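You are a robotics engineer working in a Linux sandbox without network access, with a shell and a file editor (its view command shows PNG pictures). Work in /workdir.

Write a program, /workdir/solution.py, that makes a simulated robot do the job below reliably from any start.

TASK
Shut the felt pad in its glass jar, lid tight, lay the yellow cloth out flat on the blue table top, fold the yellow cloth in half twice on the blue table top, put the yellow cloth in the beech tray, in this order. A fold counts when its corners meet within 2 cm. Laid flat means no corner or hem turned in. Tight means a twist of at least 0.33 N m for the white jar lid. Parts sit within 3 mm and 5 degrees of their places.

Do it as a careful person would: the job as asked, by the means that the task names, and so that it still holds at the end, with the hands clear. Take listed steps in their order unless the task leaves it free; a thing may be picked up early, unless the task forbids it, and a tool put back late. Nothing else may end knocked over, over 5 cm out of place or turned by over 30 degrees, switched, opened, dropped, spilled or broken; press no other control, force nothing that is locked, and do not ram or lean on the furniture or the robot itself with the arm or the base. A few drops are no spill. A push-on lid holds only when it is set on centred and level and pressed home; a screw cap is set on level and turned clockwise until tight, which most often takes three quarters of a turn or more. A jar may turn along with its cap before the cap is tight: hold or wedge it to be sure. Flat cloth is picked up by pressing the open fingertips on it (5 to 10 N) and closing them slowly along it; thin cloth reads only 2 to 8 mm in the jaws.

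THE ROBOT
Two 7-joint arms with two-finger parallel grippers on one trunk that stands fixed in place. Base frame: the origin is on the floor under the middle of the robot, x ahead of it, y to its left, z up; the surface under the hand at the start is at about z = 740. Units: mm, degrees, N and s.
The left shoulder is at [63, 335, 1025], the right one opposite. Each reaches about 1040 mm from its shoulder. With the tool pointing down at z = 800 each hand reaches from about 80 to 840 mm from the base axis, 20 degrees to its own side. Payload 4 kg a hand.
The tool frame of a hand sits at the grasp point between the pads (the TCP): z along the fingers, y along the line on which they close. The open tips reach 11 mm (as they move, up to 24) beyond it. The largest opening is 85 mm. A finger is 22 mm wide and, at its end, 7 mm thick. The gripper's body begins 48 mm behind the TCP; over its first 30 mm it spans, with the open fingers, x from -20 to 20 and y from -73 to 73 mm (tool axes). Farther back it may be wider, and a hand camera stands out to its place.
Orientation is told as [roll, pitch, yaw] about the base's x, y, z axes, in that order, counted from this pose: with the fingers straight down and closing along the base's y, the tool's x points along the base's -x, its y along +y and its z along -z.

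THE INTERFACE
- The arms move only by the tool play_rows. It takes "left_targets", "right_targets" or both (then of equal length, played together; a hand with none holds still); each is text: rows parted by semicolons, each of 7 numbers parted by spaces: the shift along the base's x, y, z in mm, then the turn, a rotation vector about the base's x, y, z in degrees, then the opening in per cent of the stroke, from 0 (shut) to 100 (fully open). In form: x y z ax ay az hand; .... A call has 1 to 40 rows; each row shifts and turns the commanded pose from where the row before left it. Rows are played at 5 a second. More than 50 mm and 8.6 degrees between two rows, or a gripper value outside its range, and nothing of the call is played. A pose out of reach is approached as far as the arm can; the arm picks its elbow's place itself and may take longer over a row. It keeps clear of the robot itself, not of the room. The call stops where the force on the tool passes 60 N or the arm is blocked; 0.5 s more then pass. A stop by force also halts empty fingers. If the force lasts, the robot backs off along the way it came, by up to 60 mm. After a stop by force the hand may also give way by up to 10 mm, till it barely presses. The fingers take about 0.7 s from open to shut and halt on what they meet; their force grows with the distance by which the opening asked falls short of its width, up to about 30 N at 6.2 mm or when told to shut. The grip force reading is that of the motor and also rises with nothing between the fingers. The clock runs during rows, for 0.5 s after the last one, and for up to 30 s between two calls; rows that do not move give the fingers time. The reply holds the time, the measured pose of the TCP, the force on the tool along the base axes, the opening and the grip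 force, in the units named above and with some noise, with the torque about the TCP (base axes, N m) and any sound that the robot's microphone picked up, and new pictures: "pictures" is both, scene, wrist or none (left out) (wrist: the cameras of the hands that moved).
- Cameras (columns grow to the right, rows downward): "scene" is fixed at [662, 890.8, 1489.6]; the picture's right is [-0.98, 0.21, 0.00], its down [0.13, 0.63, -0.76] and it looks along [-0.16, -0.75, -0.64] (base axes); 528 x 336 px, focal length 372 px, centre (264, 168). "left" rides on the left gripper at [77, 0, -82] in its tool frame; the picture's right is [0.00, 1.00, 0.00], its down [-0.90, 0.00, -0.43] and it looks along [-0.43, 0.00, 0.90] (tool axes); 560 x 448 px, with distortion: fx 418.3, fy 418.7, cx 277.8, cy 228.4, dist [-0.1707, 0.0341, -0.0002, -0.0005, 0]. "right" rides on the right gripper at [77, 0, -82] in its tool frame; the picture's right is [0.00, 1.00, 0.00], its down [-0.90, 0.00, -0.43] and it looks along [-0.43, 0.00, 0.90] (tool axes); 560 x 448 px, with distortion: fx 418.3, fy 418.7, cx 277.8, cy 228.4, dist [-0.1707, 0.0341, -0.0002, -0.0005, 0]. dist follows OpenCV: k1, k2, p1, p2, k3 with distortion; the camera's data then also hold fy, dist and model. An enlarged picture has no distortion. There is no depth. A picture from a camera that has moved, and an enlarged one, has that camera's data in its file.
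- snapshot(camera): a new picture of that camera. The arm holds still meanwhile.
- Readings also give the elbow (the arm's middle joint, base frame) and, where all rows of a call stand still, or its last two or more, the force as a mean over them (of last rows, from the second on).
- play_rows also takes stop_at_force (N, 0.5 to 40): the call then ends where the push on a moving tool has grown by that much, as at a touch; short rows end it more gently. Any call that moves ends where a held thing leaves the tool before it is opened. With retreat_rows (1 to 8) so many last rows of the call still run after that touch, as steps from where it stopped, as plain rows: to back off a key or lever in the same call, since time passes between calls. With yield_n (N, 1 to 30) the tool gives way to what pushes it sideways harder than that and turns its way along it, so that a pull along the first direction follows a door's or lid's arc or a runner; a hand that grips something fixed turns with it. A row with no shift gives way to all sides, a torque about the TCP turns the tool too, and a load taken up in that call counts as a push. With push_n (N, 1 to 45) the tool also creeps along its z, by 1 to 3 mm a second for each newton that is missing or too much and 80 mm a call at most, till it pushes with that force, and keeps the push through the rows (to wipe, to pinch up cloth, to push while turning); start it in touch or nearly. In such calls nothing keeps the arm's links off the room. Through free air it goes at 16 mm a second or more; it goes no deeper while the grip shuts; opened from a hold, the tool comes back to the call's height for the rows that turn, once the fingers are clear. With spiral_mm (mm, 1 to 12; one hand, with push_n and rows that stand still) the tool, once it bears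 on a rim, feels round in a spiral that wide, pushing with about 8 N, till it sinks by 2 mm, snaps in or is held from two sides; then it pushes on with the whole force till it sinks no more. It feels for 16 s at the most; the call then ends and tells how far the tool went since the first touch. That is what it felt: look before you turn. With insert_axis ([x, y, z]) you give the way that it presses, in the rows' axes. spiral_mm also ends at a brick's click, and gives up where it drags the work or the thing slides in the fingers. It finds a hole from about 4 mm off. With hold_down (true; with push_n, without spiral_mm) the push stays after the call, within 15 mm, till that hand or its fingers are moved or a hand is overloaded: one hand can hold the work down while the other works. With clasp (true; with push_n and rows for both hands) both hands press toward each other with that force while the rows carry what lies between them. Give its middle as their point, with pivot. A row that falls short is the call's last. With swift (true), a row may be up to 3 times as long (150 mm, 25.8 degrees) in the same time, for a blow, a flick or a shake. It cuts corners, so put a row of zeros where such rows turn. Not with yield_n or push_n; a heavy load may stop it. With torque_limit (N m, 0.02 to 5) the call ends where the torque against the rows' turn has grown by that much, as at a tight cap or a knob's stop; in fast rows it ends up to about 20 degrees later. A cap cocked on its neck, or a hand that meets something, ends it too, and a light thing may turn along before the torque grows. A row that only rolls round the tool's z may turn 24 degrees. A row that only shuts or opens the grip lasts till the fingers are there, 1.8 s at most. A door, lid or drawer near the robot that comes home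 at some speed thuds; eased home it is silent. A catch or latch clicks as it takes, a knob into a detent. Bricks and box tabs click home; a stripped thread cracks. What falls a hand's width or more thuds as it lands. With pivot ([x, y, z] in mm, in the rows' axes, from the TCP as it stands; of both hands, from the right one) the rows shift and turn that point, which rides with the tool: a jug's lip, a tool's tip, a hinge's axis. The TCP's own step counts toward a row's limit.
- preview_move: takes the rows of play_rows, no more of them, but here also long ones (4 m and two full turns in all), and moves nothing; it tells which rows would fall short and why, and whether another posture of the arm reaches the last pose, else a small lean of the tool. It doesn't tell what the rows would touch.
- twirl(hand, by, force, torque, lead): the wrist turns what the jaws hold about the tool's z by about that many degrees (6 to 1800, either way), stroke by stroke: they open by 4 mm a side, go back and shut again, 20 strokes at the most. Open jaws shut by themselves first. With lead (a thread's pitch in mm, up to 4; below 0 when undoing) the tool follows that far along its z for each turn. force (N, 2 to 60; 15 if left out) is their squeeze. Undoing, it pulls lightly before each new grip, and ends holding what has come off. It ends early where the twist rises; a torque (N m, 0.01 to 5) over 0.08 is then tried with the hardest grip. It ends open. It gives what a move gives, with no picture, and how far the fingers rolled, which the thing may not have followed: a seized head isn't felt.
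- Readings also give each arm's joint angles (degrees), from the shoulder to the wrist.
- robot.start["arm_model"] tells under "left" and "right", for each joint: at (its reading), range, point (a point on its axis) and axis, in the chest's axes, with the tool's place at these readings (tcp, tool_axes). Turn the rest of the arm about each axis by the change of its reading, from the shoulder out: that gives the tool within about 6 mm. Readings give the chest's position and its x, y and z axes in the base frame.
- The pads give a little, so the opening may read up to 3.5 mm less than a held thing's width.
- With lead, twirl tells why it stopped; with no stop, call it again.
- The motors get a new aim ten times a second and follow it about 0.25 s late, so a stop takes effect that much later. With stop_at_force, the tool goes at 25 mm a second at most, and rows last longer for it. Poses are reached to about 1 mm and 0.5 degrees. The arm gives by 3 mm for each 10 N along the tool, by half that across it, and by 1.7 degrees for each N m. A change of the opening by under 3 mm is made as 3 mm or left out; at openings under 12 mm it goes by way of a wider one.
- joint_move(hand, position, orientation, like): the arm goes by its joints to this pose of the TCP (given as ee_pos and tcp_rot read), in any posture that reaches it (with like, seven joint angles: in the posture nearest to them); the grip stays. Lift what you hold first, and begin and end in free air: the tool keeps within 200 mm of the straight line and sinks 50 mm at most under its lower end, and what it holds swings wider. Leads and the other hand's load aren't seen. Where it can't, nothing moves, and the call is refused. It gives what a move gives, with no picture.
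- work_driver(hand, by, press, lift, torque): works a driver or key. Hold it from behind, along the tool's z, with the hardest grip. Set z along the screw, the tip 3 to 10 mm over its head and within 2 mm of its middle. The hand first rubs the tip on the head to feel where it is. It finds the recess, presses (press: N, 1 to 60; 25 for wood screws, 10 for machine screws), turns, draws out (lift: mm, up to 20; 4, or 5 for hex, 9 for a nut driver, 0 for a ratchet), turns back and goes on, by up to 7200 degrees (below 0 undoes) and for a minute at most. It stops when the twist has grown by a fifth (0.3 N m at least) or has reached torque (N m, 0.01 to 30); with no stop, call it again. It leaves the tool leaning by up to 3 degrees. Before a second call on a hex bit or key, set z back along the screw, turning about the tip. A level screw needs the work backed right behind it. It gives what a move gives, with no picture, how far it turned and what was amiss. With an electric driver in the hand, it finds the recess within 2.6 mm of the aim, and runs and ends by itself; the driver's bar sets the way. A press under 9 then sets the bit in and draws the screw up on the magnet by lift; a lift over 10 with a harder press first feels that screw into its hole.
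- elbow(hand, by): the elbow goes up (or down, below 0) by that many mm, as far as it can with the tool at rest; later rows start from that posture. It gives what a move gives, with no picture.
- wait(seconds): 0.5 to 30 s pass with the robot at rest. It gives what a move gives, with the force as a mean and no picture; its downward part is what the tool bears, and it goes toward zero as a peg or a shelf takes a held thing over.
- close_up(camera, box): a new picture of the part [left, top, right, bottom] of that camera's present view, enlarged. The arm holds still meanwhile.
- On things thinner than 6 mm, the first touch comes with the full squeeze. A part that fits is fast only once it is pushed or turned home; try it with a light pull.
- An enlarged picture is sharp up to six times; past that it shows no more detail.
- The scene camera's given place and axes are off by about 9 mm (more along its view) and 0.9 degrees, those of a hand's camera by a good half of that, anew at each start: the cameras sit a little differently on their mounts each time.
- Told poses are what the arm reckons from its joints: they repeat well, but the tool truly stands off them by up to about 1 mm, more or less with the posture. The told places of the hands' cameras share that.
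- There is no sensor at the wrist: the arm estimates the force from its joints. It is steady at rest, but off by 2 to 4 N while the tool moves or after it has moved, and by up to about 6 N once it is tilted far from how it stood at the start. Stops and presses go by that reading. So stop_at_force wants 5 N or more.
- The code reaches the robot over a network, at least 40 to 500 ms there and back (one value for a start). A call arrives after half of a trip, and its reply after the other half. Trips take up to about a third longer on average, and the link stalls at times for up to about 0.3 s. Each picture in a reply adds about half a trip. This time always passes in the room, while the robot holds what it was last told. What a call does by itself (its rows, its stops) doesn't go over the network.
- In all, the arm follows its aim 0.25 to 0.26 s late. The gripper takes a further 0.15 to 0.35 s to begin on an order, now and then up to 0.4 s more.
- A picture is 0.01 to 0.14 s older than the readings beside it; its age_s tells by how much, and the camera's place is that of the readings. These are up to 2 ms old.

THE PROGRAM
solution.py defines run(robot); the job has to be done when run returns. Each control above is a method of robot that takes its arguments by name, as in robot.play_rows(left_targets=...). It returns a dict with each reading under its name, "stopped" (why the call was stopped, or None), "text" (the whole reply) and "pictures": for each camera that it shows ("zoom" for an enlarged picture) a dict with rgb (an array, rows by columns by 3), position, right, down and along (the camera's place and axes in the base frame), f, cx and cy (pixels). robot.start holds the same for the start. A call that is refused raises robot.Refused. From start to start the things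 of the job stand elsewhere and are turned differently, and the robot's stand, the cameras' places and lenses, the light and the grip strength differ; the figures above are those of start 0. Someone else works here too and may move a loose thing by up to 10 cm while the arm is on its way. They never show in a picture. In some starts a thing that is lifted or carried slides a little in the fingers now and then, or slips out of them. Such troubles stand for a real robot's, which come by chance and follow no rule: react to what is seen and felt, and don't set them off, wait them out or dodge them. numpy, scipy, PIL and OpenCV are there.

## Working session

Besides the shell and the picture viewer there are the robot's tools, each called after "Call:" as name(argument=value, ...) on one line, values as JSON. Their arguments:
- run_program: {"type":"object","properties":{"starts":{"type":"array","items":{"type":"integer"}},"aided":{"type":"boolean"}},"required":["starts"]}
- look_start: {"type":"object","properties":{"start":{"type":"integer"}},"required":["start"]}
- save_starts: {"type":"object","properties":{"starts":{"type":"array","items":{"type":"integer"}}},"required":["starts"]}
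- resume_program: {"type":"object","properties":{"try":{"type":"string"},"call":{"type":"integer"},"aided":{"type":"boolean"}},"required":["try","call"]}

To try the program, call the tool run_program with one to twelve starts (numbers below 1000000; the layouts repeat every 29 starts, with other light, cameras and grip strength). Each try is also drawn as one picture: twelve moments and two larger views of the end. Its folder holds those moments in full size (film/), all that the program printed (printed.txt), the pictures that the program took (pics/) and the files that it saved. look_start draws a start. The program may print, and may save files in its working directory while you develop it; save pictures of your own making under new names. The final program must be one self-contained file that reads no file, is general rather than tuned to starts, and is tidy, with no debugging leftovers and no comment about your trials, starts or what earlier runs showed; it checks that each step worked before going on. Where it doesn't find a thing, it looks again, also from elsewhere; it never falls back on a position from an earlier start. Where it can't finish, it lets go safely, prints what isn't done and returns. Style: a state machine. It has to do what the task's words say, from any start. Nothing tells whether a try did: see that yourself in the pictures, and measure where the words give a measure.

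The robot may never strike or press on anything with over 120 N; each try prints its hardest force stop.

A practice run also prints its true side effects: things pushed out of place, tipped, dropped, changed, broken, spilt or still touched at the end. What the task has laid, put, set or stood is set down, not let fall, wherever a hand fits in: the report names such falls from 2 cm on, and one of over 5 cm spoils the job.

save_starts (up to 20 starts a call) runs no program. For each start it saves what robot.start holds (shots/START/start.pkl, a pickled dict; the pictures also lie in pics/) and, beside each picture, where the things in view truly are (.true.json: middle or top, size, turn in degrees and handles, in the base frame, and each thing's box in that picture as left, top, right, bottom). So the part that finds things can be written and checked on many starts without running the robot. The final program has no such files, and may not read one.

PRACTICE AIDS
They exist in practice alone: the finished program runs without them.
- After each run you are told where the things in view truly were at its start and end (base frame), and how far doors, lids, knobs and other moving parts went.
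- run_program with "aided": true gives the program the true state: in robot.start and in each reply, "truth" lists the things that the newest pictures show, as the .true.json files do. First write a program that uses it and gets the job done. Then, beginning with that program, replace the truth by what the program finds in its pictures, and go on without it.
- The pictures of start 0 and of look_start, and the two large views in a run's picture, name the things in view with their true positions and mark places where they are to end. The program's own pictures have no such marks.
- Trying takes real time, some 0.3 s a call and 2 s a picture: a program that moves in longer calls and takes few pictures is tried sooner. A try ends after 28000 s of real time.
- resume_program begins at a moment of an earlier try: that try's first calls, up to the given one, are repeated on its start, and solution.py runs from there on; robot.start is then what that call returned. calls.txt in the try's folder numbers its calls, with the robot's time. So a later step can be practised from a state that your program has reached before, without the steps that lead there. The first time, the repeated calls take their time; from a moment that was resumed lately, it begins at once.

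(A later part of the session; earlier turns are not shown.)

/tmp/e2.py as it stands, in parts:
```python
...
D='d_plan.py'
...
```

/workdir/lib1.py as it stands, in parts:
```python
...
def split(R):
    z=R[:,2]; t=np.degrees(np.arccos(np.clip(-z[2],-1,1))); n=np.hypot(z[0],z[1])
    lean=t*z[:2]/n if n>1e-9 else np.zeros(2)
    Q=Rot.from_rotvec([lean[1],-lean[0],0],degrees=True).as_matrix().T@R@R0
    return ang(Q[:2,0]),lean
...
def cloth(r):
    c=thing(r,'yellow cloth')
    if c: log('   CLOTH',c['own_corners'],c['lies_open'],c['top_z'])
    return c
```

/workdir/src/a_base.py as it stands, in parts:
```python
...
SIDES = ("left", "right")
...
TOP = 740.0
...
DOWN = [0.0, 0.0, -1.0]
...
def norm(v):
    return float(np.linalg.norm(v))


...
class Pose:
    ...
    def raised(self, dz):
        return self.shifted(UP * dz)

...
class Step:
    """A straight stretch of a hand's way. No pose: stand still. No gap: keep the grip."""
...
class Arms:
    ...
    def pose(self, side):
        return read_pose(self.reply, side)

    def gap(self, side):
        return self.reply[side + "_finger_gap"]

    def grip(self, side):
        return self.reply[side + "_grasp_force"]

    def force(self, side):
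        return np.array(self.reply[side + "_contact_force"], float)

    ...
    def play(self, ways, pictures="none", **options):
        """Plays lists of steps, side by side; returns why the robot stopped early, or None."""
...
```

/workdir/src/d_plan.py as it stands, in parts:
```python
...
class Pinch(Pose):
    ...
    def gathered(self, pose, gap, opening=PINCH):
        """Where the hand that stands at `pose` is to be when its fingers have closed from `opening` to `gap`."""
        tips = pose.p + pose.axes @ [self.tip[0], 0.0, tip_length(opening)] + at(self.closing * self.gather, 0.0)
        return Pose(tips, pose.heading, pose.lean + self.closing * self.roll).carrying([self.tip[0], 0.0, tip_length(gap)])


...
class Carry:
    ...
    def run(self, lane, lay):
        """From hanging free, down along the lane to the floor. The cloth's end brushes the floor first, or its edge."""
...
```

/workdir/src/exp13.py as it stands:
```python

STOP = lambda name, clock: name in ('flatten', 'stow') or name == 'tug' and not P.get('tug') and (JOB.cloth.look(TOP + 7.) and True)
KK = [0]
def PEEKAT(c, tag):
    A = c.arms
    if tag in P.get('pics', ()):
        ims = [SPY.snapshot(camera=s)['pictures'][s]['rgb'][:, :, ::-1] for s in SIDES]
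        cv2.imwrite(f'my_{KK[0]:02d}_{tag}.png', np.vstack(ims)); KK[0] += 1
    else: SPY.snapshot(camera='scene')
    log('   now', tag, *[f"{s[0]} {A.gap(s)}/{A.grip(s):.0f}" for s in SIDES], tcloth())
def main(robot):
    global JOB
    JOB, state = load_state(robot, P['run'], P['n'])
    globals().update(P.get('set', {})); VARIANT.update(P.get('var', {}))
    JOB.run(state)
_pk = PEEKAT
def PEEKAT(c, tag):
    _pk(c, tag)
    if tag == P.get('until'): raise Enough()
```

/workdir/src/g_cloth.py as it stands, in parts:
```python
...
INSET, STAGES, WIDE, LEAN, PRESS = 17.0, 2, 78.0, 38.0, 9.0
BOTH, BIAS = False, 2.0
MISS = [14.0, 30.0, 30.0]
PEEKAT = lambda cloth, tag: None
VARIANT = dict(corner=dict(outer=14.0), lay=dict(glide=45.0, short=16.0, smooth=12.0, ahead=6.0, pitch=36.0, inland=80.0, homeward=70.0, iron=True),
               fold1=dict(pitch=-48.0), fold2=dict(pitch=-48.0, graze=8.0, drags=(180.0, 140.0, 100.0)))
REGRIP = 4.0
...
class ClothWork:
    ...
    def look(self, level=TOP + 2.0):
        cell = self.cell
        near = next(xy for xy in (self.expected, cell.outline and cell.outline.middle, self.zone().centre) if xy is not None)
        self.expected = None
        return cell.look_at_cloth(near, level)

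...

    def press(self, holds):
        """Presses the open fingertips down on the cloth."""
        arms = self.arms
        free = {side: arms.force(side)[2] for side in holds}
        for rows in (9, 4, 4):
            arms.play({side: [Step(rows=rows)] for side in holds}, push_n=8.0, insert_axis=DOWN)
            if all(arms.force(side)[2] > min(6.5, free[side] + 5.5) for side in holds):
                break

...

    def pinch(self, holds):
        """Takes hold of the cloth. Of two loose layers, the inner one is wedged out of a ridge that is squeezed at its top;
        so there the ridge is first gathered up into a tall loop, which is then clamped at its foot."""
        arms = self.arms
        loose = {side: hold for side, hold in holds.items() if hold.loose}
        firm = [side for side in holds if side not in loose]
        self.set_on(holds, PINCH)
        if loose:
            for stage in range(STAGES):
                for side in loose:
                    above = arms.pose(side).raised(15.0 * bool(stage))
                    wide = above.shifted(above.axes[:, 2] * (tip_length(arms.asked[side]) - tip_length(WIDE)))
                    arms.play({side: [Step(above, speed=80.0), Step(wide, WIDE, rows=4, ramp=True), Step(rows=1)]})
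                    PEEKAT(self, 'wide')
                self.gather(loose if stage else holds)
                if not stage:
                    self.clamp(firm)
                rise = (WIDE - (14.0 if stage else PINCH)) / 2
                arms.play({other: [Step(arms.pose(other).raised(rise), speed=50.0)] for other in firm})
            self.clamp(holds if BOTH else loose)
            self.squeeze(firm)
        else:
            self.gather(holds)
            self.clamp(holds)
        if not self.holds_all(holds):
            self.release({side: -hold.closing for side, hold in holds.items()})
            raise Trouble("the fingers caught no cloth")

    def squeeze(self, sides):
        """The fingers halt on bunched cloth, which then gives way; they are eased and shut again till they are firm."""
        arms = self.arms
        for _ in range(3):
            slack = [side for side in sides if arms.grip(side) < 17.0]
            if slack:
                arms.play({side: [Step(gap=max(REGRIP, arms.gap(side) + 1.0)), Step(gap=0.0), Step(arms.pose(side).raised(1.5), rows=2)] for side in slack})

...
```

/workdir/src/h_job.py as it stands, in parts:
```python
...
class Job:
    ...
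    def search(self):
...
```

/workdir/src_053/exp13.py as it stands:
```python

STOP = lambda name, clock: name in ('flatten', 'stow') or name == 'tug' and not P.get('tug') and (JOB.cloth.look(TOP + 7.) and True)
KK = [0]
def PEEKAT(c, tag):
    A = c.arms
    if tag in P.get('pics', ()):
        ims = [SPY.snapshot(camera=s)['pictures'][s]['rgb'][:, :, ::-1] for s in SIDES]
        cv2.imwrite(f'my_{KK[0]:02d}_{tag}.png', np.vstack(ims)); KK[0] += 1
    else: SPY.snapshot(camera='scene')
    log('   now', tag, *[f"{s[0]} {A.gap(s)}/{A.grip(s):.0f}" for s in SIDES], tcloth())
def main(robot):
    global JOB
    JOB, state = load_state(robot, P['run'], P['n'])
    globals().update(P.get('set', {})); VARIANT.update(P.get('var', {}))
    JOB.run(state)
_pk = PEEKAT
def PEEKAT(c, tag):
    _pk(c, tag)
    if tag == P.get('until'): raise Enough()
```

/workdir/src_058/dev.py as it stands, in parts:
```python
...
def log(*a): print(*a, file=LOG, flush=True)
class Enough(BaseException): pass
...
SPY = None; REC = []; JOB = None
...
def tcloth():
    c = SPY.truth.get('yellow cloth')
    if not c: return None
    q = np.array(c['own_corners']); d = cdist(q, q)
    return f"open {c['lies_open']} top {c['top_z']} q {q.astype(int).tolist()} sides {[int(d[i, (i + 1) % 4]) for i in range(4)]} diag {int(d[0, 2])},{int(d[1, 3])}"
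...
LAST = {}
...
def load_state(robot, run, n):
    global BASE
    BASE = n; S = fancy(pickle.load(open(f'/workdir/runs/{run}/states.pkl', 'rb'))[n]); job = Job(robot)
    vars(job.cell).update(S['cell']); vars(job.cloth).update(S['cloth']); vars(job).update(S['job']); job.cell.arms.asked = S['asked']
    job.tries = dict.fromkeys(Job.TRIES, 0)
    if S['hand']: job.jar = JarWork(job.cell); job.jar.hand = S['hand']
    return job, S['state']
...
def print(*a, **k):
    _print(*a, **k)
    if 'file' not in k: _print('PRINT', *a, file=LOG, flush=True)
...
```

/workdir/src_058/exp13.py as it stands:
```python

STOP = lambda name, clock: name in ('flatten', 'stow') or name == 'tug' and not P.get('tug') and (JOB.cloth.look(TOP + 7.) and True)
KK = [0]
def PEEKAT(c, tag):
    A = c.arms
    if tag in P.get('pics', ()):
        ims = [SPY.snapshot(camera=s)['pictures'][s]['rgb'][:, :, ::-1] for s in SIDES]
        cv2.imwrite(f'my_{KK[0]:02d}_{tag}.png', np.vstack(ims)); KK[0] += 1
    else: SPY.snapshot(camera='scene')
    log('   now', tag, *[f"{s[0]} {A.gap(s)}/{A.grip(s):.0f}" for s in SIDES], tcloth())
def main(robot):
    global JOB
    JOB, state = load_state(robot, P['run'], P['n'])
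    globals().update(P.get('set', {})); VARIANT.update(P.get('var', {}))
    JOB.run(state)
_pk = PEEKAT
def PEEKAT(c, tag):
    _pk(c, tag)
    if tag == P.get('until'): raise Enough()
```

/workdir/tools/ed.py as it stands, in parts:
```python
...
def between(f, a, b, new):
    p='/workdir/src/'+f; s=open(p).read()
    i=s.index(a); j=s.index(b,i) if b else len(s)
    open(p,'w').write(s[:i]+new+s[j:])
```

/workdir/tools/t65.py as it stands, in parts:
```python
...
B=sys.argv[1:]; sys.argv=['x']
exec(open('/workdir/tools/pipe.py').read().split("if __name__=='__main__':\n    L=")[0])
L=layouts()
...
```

View /workdir/out/m.png

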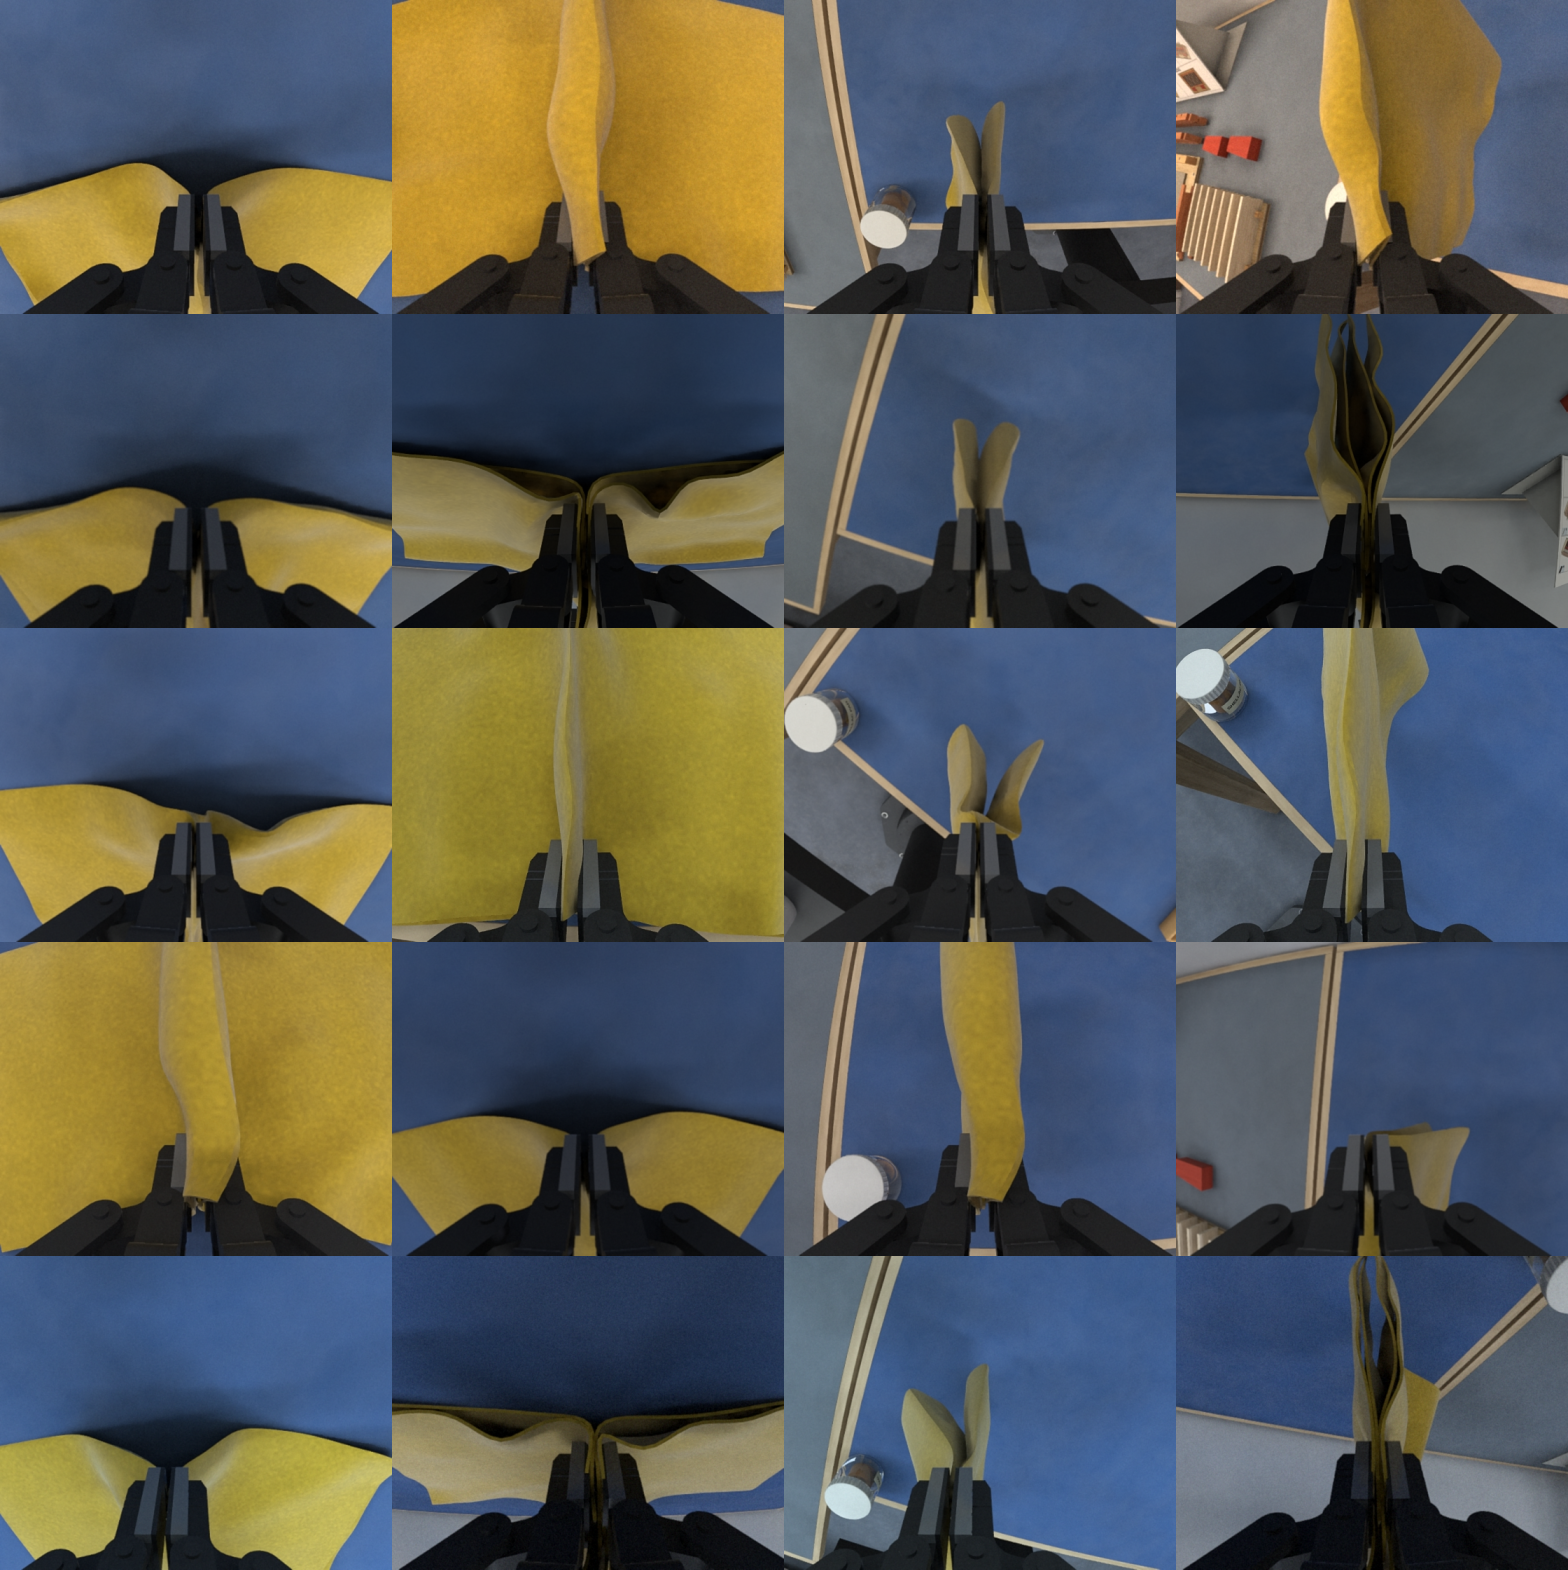

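```bash
cd /workdir && python - <<'E'
import sys
sys.path.insert(0,'/workdir/tools'); from ed import *
between('g_cloth.py','    def press(self, holds):','    def pinch(self, holds):','''    def press(self, holds, force=8.0):
        """Presses the open fingertips down on the cloth. Returns the reading that stands for this force."""
        arms = self.arms
        free = {side: arms.force(side)[2] for side in holds}
        push = force + float(np.clip(max(free.values()), 0.0, 5.0)) * (force > 9.0)
        for rows in (9, 4, 4):
            arms.play({side: [Step(rows=rows)] for side in holds}, push_n=push, insert_axis=DOWN)
            if all(arms.force(side)[2] > min(push - 1.5, free[side] + force - 2.5) for side in holds):
                break
        return push

    def gather(self, holds, force=8.0, gap=14.0):
        """Presses the open fingertips on the cloth and closes them along it, which raises a ridge between them."""
        arms = self.arms
        push = self.press(holds, force) + 1.0
        arms.play({side: [Step(hold.gathered(arms.pose(side), gap, arms.asked[side]), gap, rows=ROWS if force > 9 else 6, ramp=True), Step(rows=2)]
                   for side, hold in holds.items()}, push_n=push, insert_axis=DOWN)
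        PEEKAT(self, 'half')
        return push

    def clamp(self, sides, push=0.0):
        arms = self.arms
        if push:
            for _ in range(3):
                slack = [side for side in sides if arms.grip(side) < 17.0]
                if slack:
                    arms.play({side: [Step(gap=max(REGRIP, arms.gap(side) + 1.0))] * (arms.asked[side] < 1.0) + [Step(gap=0.0), Step(rows=3)] for side in slack},
                              push_n=push, insert_axis=DOWN)
                    PEEKAT(self, 'pressed')
        else:
            arms.play({side: [Step(gap=0.0), Step(arms.pose(side).raised(5.0), rows=3), Step(rows=2)] for side in sides})
        self.squeeze(sides)
        PEEKAT(self, 'shut')

''')
sub('g_cloth.py',"                self.gather(loose if stage else holds)\n","                push = self.gather(loose if stage else holds, PRESS, LAST if stage else 14.0)\n")
sub('g_cloth.py',"            self.clamp(holds if BOTH else loose)\n","            self.clamp(loose, push * PRESSED)\n")
sub('g_cloth.py',"BOTH, BIAS = False, 2.0\n","PRESSED, BIAS, LAST_, ROWS = 0, 2.0, 14.0, 6\n")
sub('g_cloth.py',"LAST if stage","LAST_ if stage")
open('/workdir/src/exp13.py','w').write('''
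STOP = lambda name, clock: name == 'flatten' or name == 'stow' and not P.get('tow') and (JOB.cloth.look(TOP + 7.) and True)
KK = [0]
def PEEKAT(c, tag):
    A = c.arms
    if tag in P.get('skip', ('wide', 'grazed', 'glide')): return
    if tag in P.get('pics', ()):
        ims = [SPY.snapshot(camera=s)['pictures'][s]['rgb'][:, :, ::-1] for s in SIDES]
        cv2.imwrite(f'my_{KK[0]:02d}_{tag}.png', np.vstack(ims)); KK[0] += 1
    else: SPY.snapshot(camera='scene')
    log('   now', tag, *[f"{s[0]} {A.gap(s)}/{A.grip(s):.0f}" for s in SIDES], tcloth())
    if tag == P.get('until') and all(A.asked[s] < 1 for s in SIDES): raise Enough()
def main(robot):
    global JOB, P
    P = PS[int(os.path.basename(os.getcwd())[:3]) - FIRST]
    log('PRINT', P)
    JOB, state = load_state(robot, P['run'], P['n'])
    globals().update(P.get('set', {})); VARIANT.update(P.get('var', {}))
    JOB.run(state)
''')
E
for s in 92 87 112 88 101; do grep "STATE second_fold\|STATE stow" runs/062_start$s/log.txt; done
cat > src/p.py <<'E'
FIRST = 63
R92 = dict(run='062_start92', n=228); R87 = dict(run='062_start87', n=175)
PS = [dict(R92, until='shut', set=dict(PRESS=16.)), dict(R92, until='shut', set=dict(PRESS=16., PRESSED=1)), dict(R92, until='shut', set=dict(PRESS=24., PRESSED=1))]
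E
```

```text
STATE second_fold n=224 t=539.1 real=772
STATE stow n=262 t=607.9 real=1027
STATE second_fold n=174 t=423.9 real=589
STATE stow n=210 t=484.2 real=832
STATE second_fold n=253 t=559.6 real=786
STATE stow n=292 t=630.4 real=1008
STATE second_fold n=175 t=461.3 real=645
STATE stow n=211 t=526.5 real=877
STATE second_fold n=248 t=655.5 real=967
STATE stow n=284 t=729.5 real=1154
```

```bash
cd /workdir && sed -i 's/n=228/n=224/; s/n=175/n=174/' src/p.py && cat > tools/f4.py <<'E'
import re,sys,glob,numpy as np
# fold-2 and tow story: offsets of the corners
for d in sorted(sum([glob.glob(f'/workdir/runs/{a}*') for a in sys.argv[1:]],[])):
    st=''; out=[]; idx=None
    for l in open(d+'/log.txt'):
        if l.startswith('STATE'): st=l.split()[1]
        if l.startswith('PRINT') or 'Traceback' in l or 'Error' in l or l.startswith('END'): out.append('  '+l[:190].strip())
        if st not in('second_fold','stow','check'): continue
        if 'PLAN' in l or 'STOW' in l: out.append('  '+l[:150].strip())
        elif (' now ' in l or 'LOOK' in l) and ' q [' in l:
            q=np.array(eval(re.search(r'q (\[\[.*\]\])',l)[1]),float); D=np.linalg.norm(q[:,None]-q,axis=2)
            if st=='second_fold' and 'LOOK' in l:
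                a=0; b=int(np.argsort(D[0])[1]); c,e=[i for i in range(4) if i not in(a,b)]
                if abs(c-a)%2==0: c,e=e,c
                idx=[a,b,c,e] if q[a,2]+q[c,2]>=q[b,2]+q[e,2] else [b,a,e,c]
            head=l.split(' open ')[0].strip(); head=re.sub(r'whole \w+ flat \w+ ','',head).replace('TRUE','')
            Q=q[idx or [0,1,2,3]]
            out.append(f"    {head[:52]:52s} W-U1 {(Q[1]-Q[0]).astype(int)} W-U2 {(Q[3]-Q[2]).astype(int)}"+(f" U2-U1 {(Q[2]-Q[0]).astype(int)} z {int(Q[0,2])} max {D.max():.0f}" if D.max()<150 else f" lenU {D[idx[0],idx[2]]:.0f} W+{D[idx[1],idx[3]]-D[idx[0],idx[2]]:.0f}"))
    if out: print(d.split('/')[-1]); print('\n'.join(out))
E
tools/b.sh dev.py exp13.py p.py
```

```text
2229 solution.py
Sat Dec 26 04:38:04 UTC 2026
```

Call:
resume_program(try="062_start92", call=224, aided=true)

```text
start 92: the program ran to its end; ended at 587 s after 24 calls; force stops 0; side effects: buff cloth is still touched; picture: runs/063_start92/film.png
truly, at the start (base frame, mm): glass jar middle [706.0, 251.0, 770.0], turned 171.0 degrees; felt pad middle [463.0, 374.0, 752.0], turned -146.0 degrees; white jar lid middle [563.0, 424.0, 747.0], turned -58.0 degrees; yellow cloth middle [631.0, 142.0, 766.0], its own corners [[628.0, 128.0, 741.0], [583.0, 27.0, 741.0], [718.0, 101.0, 741.0], [662.0, 266.0, 741.0]], 19% lying open; blue table top top [600.0, 10.0, 740.0], turned 90.0 degrees; cloth tray top [596.0, -304.0, 746.0], turned -117.0 degrees; beech tray middle [596.0, -304.0, 757.0], turned -117.0 degrees
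truly, at the end (base frame, mm): glass jar middle [747.0, 479.0, 770.0], turned 35.0 degrees; white jar lid middle [747.0, 479.0, 796.0], turned -77.0 degrees; yellow cloth middle [525.0, 110.0, 748.0], its own corners [[444.0, 256.0, 741.0], [436.0, 248.0, 741.0], [430.0, -26.0, 742.0], [429.0, -24.0, 741.0]], 41% lying open; blue table top top [600.0, 10.0, 740.0], turned 90.0 degrees; cloth tray top [596.0, -304.0, 746.0], turned -117.0 degrees; beech tray middle [596.0, -304.0, 757.0], turned -117.0 degrees
```

Call:
resume_program(try="062_start92", call=224, aided=true)

```text
start 92: the program ran to its end; ended at 577 s after 21 calls; force stops 0; side effects: buff cloth is still touched; picture: runs/064_start92/film.png
truly, at the start (base frame, mm): glass jar middle [706.0, 251.0, 770.0], turned 171.0 degrees; felt pad middle [463.0, 374.0, 752.0], turned -146.0 degrees; white jar lid middle [563.0, 424.0, 747.0], turned -58.0 degrees; yellow cloth middle [631.0, 142.0, 766.0], its own corners [[628.0, 128.0, 741.0], [583.0, 27.0, 741.0], [718.0, 101.0, 741.0], [662.0, 266.0, 741.0]], 19% lying open; blue table top top [600.0, 10.0, 740.0], turned 90.0 degrees; cloth tray top [596.0, -304.0, 746.0], turned -117.0 degrees; beech tray middle [596.0, -304.0, 757.0], turned -117.0 degrees
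truly, at the end (base frame, mm): glass jar middle [747.0, 479.0, 770.0], turned 35.0 degrees; white jar lid middle [747.0, 479.0, 796.0], turned -77.0 degrees; yellow cloth middle [526.0, 107.0, 748.0], its own corners [[440.0, 257.0, 741.0], [434.0, 250.0, 741.0], [438.0, -40.0, 742.0], [436.0, -38.0, 741.0]], 43% lying open; blue table top top [600.0, 10.0, 740.0], turned 90.0 degrees; cloth tray top [596.0, -304.0, 746.0], turned -117.0 degrees; beech tray middle [596.0, -304.0, 757.0], turned -117.0 degrees
EXC
```

Call:
resume_program(try="062_start92", call=224, aided=true)

```text
start 92: the program ran to its end; ended at 617 s after 26 calls; force stops 0; side effects: buff cloth is still touched; picture: runs/065_start92/film.png
truly, at the start (base frame, mm): glass jar middle [706.0, 251.0, 770.0], turned 171.0 degrees; felt pad middle [463.0, 374.0, 752.0], turned -146.0 degrees; white jar lid middle [563.0, 424.0, 747.0], turned -58.0 degrees; yellow cloth middle [631.0, 142.0, 766.0], its own corners [[628.0, 128.0, 741.0], [583.0, 27.0, 741.0], [718.0, 101.0, 741.0], [662.0, 266.0, 741.0]], 19% lying open; blue table top top [600.0, 10.0, 740.0], turned 90.0 degrees; cloth tray top [596.0, -304.0, 746.0], turned -117.0 degrees; beech tray middle [596.0, -304.0, 757.0], turned -117.0 degrees
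truly, at the end (base frame, mm): glass jar middle [747.0, 479.0, 770.0], turned 35.0 degrees; white jar lid middle [747.0, 479.0, 796.0], turned -77.0 degrees; yellow cloth middle [508.0, 102.0, 744.0], its own corners [[430.0, 258.0, 741.0], [426.0, 257.0, 742.0], [412.0, -44.0, 743.0], [412.0, -45.0, 741.0]], 44% lying open; blue table top top [600.0, 10.0, 740.0], turned 90.0 degrees; cloth tray top [596.0, -304.0, 746.0], turned -117.0 degrees; beech tray middle [596.0, -304.0, 757.0], turned -117.0 degrees
EXC
```

```bash
cd /workdir; python tools/f4.py 063 064 065
```

```text
063_start92
  PRINT {'run': '062_start92', 'n': 224, 'until': 'shut', 'set': {'PRESS': 16.0}}
    LOOK share 0.504 sides [376. 177. 372. 179.] miss 6  W-U1 [ 5  2 -1] W-U2 [ 2  0 -2] lenU 371 W+2
  PLAN fold True span 150->0.0 cost 164 turn 22 way 22 edge [-195   -1] l[-89   9] cl0 tilt0 r[ -88 -141] cl0 tilt40
    now half l 14.8/3 r 19.2/7                           W-U1 [9 9 0] W-U2 [ 1 -1 -1] lenU 308 W+10
    now shut l 3.6/21 r 15.2/4                           W-U1 [8 8 0] W-U2 [ 1 -1 -2] lenU 307 W+9
    now half l 3.6/22 r 14.0/4                           W-U1 [8 9 0] W-U2 [-1  0 -2] lenU 267 W+10
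    now shut l 3.6/22 r 4.4/22                           W-U1 [8 8 0] W-U2 [-1  2 -1] lenU 274 W+6
  END 587.0 real 156
064_start92
  PRINT {'run': '062_start92', 'n': 224, 'until': 'shut', 'set': {'PRESS': 16.0, 'PRESSED': 1}}
    LOOK share 0.504 sides [375. 177. 372. 179.] miss 6  W-U1 [ 5  2 -1] W-U2 [ 2  0 -2] lenU 371 W+2
  PLAN fold True span 150->0.0 cost 164 turn 22 way 22 edge [-195   -1] l[-89   9] cl0 tilt0 r[ -88 -141] cl0 tilt40
    now half l 14.0/0 r 16.0/6                           W-U1 [6 5 0] W-U2 [ 2 -1 -1] lenU 309 W+6
    now shut l 3.6/21 r 16.0/6                           W-U1 [6 5 0] W-U2 [ 2 -1 -1] lenU 309 W+6
    now half l 3.6/22 r 17.2/4                           W-U1 [6 8 0] W-U2 [-1  2 -2] lenU 291 W+6
  Traceback (most recent call last):
  TypeError: can't multiply sequence by non-int of type 'numpy.bool'
  PRINT EXC
  END 577.4 real 76
065_start92
  PRINT {'run': '062_start92', 'n': 224, 'until': 'shut', 'set': {'PRESS': 24.0, 'PRESSED': 1}}
    LOOK share 0.504 sides [375. 177. 372. 179.] miss 6  W-U1 [ 5  2 -1] W-U2 [ 2  0 -2] lenU 371 W+2
  PLAN fold True span 150->0.0 cost 164 turn 22 way 22 edge [-195   -1] l[-89   9] cl0 tilt0 r[ -88 -141] cl0 tilt40
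    now half l 88.0/0 r 87.6/4                           W-U1 [ 4  1 -1] W-U2 [ 1 -2 -1] lenU 320 W+3
    now shut l 88.0/0 r 88.0/0                           W-U1 [ 4  1 -1] W-U2 [ 0  0 -2] lenU 306 W+1
    now half l 88.0/1 r 88.0/0                           W-U1 [ 5  2 -1] W-U2 [ 0 -1 -2] lenU 297 W+3
  Traceback (most recent call last):
  TypeError: can't multiply sequence by non-int of type 'numpy.bool'
  PRINT EXC
  END 616.8 real 158
```

```bash
cd /workdir && wc -l src/*.py && cat src/p.py && cat src/exp13.py && cp -r src src_065
```

```text
   415 src/a_base.py
   143 src/b_view.py
   115 src/c_shape.py
   385 src/d_plan.py
   139 src/dev.py
   196 src/e_cell.py
   105 src/exp1.py
    37 src/exp10.py
    62 src/exp11.py
    45 src/exp12.py
    19 src/exp13.py
    32 src/exp14.py
    41 src/exp15.py
    22 src/exp16.py
    14 src/exp17.py
    98 src/exp2.py
    32 src/exp3.py
     6 src/exp4.py
    10 src/exp5.py
    19 src/exp6.py
    16 src/exp7.py
    24 src/exp8.py
    27 src/exp9.py
    32 src/explib.py
    55 src/explib4.py
   277 src/f_jar.py
   384 src/g_cloth.py
   153 src/h_job.py
     3 src/p.py
  2906 total
FIRST = 63
R92 = dict(run='062_start92', n=224); R87 = dict(run='062_start87', n=174)
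PS = [dict(R92, until='shut', set=dict(PRESS=16.)), dict(R92, until='shut', set=dict(PRESS=16., PRESSED=1)), dict(R92, until='shut', set=dict(PRESS=24., PRESSED=1))]

STOP = lambda name, clock: name == 'flatten' or name == 'stow' and not P.get('tow') and (JOB.cloth.look(TOP + 7.) and True)
KK = [0]
def PEEKAT(c, tag):
    A = c.arms
    if tag in P.get('skip', ('wide', 'grazed', 'glide')): return
    if tag in P.get('pics', ()):
        ims = [SPY.snapshot(camera=s)['pictures'][s]['rgb'][:, :, ::-1] for s in SIDES]
        cv2.imwrite(f'my_{KK[0]:02d}_{tag}.png', np.vstack(ims)); KK[0] += 1
    else: SPY.snapshot(camera='scene')
    log('   now', tag, *[f"{s[0]} {A.gap(s)}/{A.grip(s):.0f}" for s in SIDES], tcloth())
    if tag == P.get('until') and all(A.asked[s] < 1 for s in SIDES): raise Enough()
def main(robot):
    global JOB, P
    P = PS[int(os.path.basename(os.getcwd())[:3]) - FIRST]
    log('PRINT', P)
    JOB, state = load_state(robot, P['run'], P['n'])
    globals().update(P.get('set', {})); VARIANT.update(P.get('var', {}))
    JOB.run(state)
```

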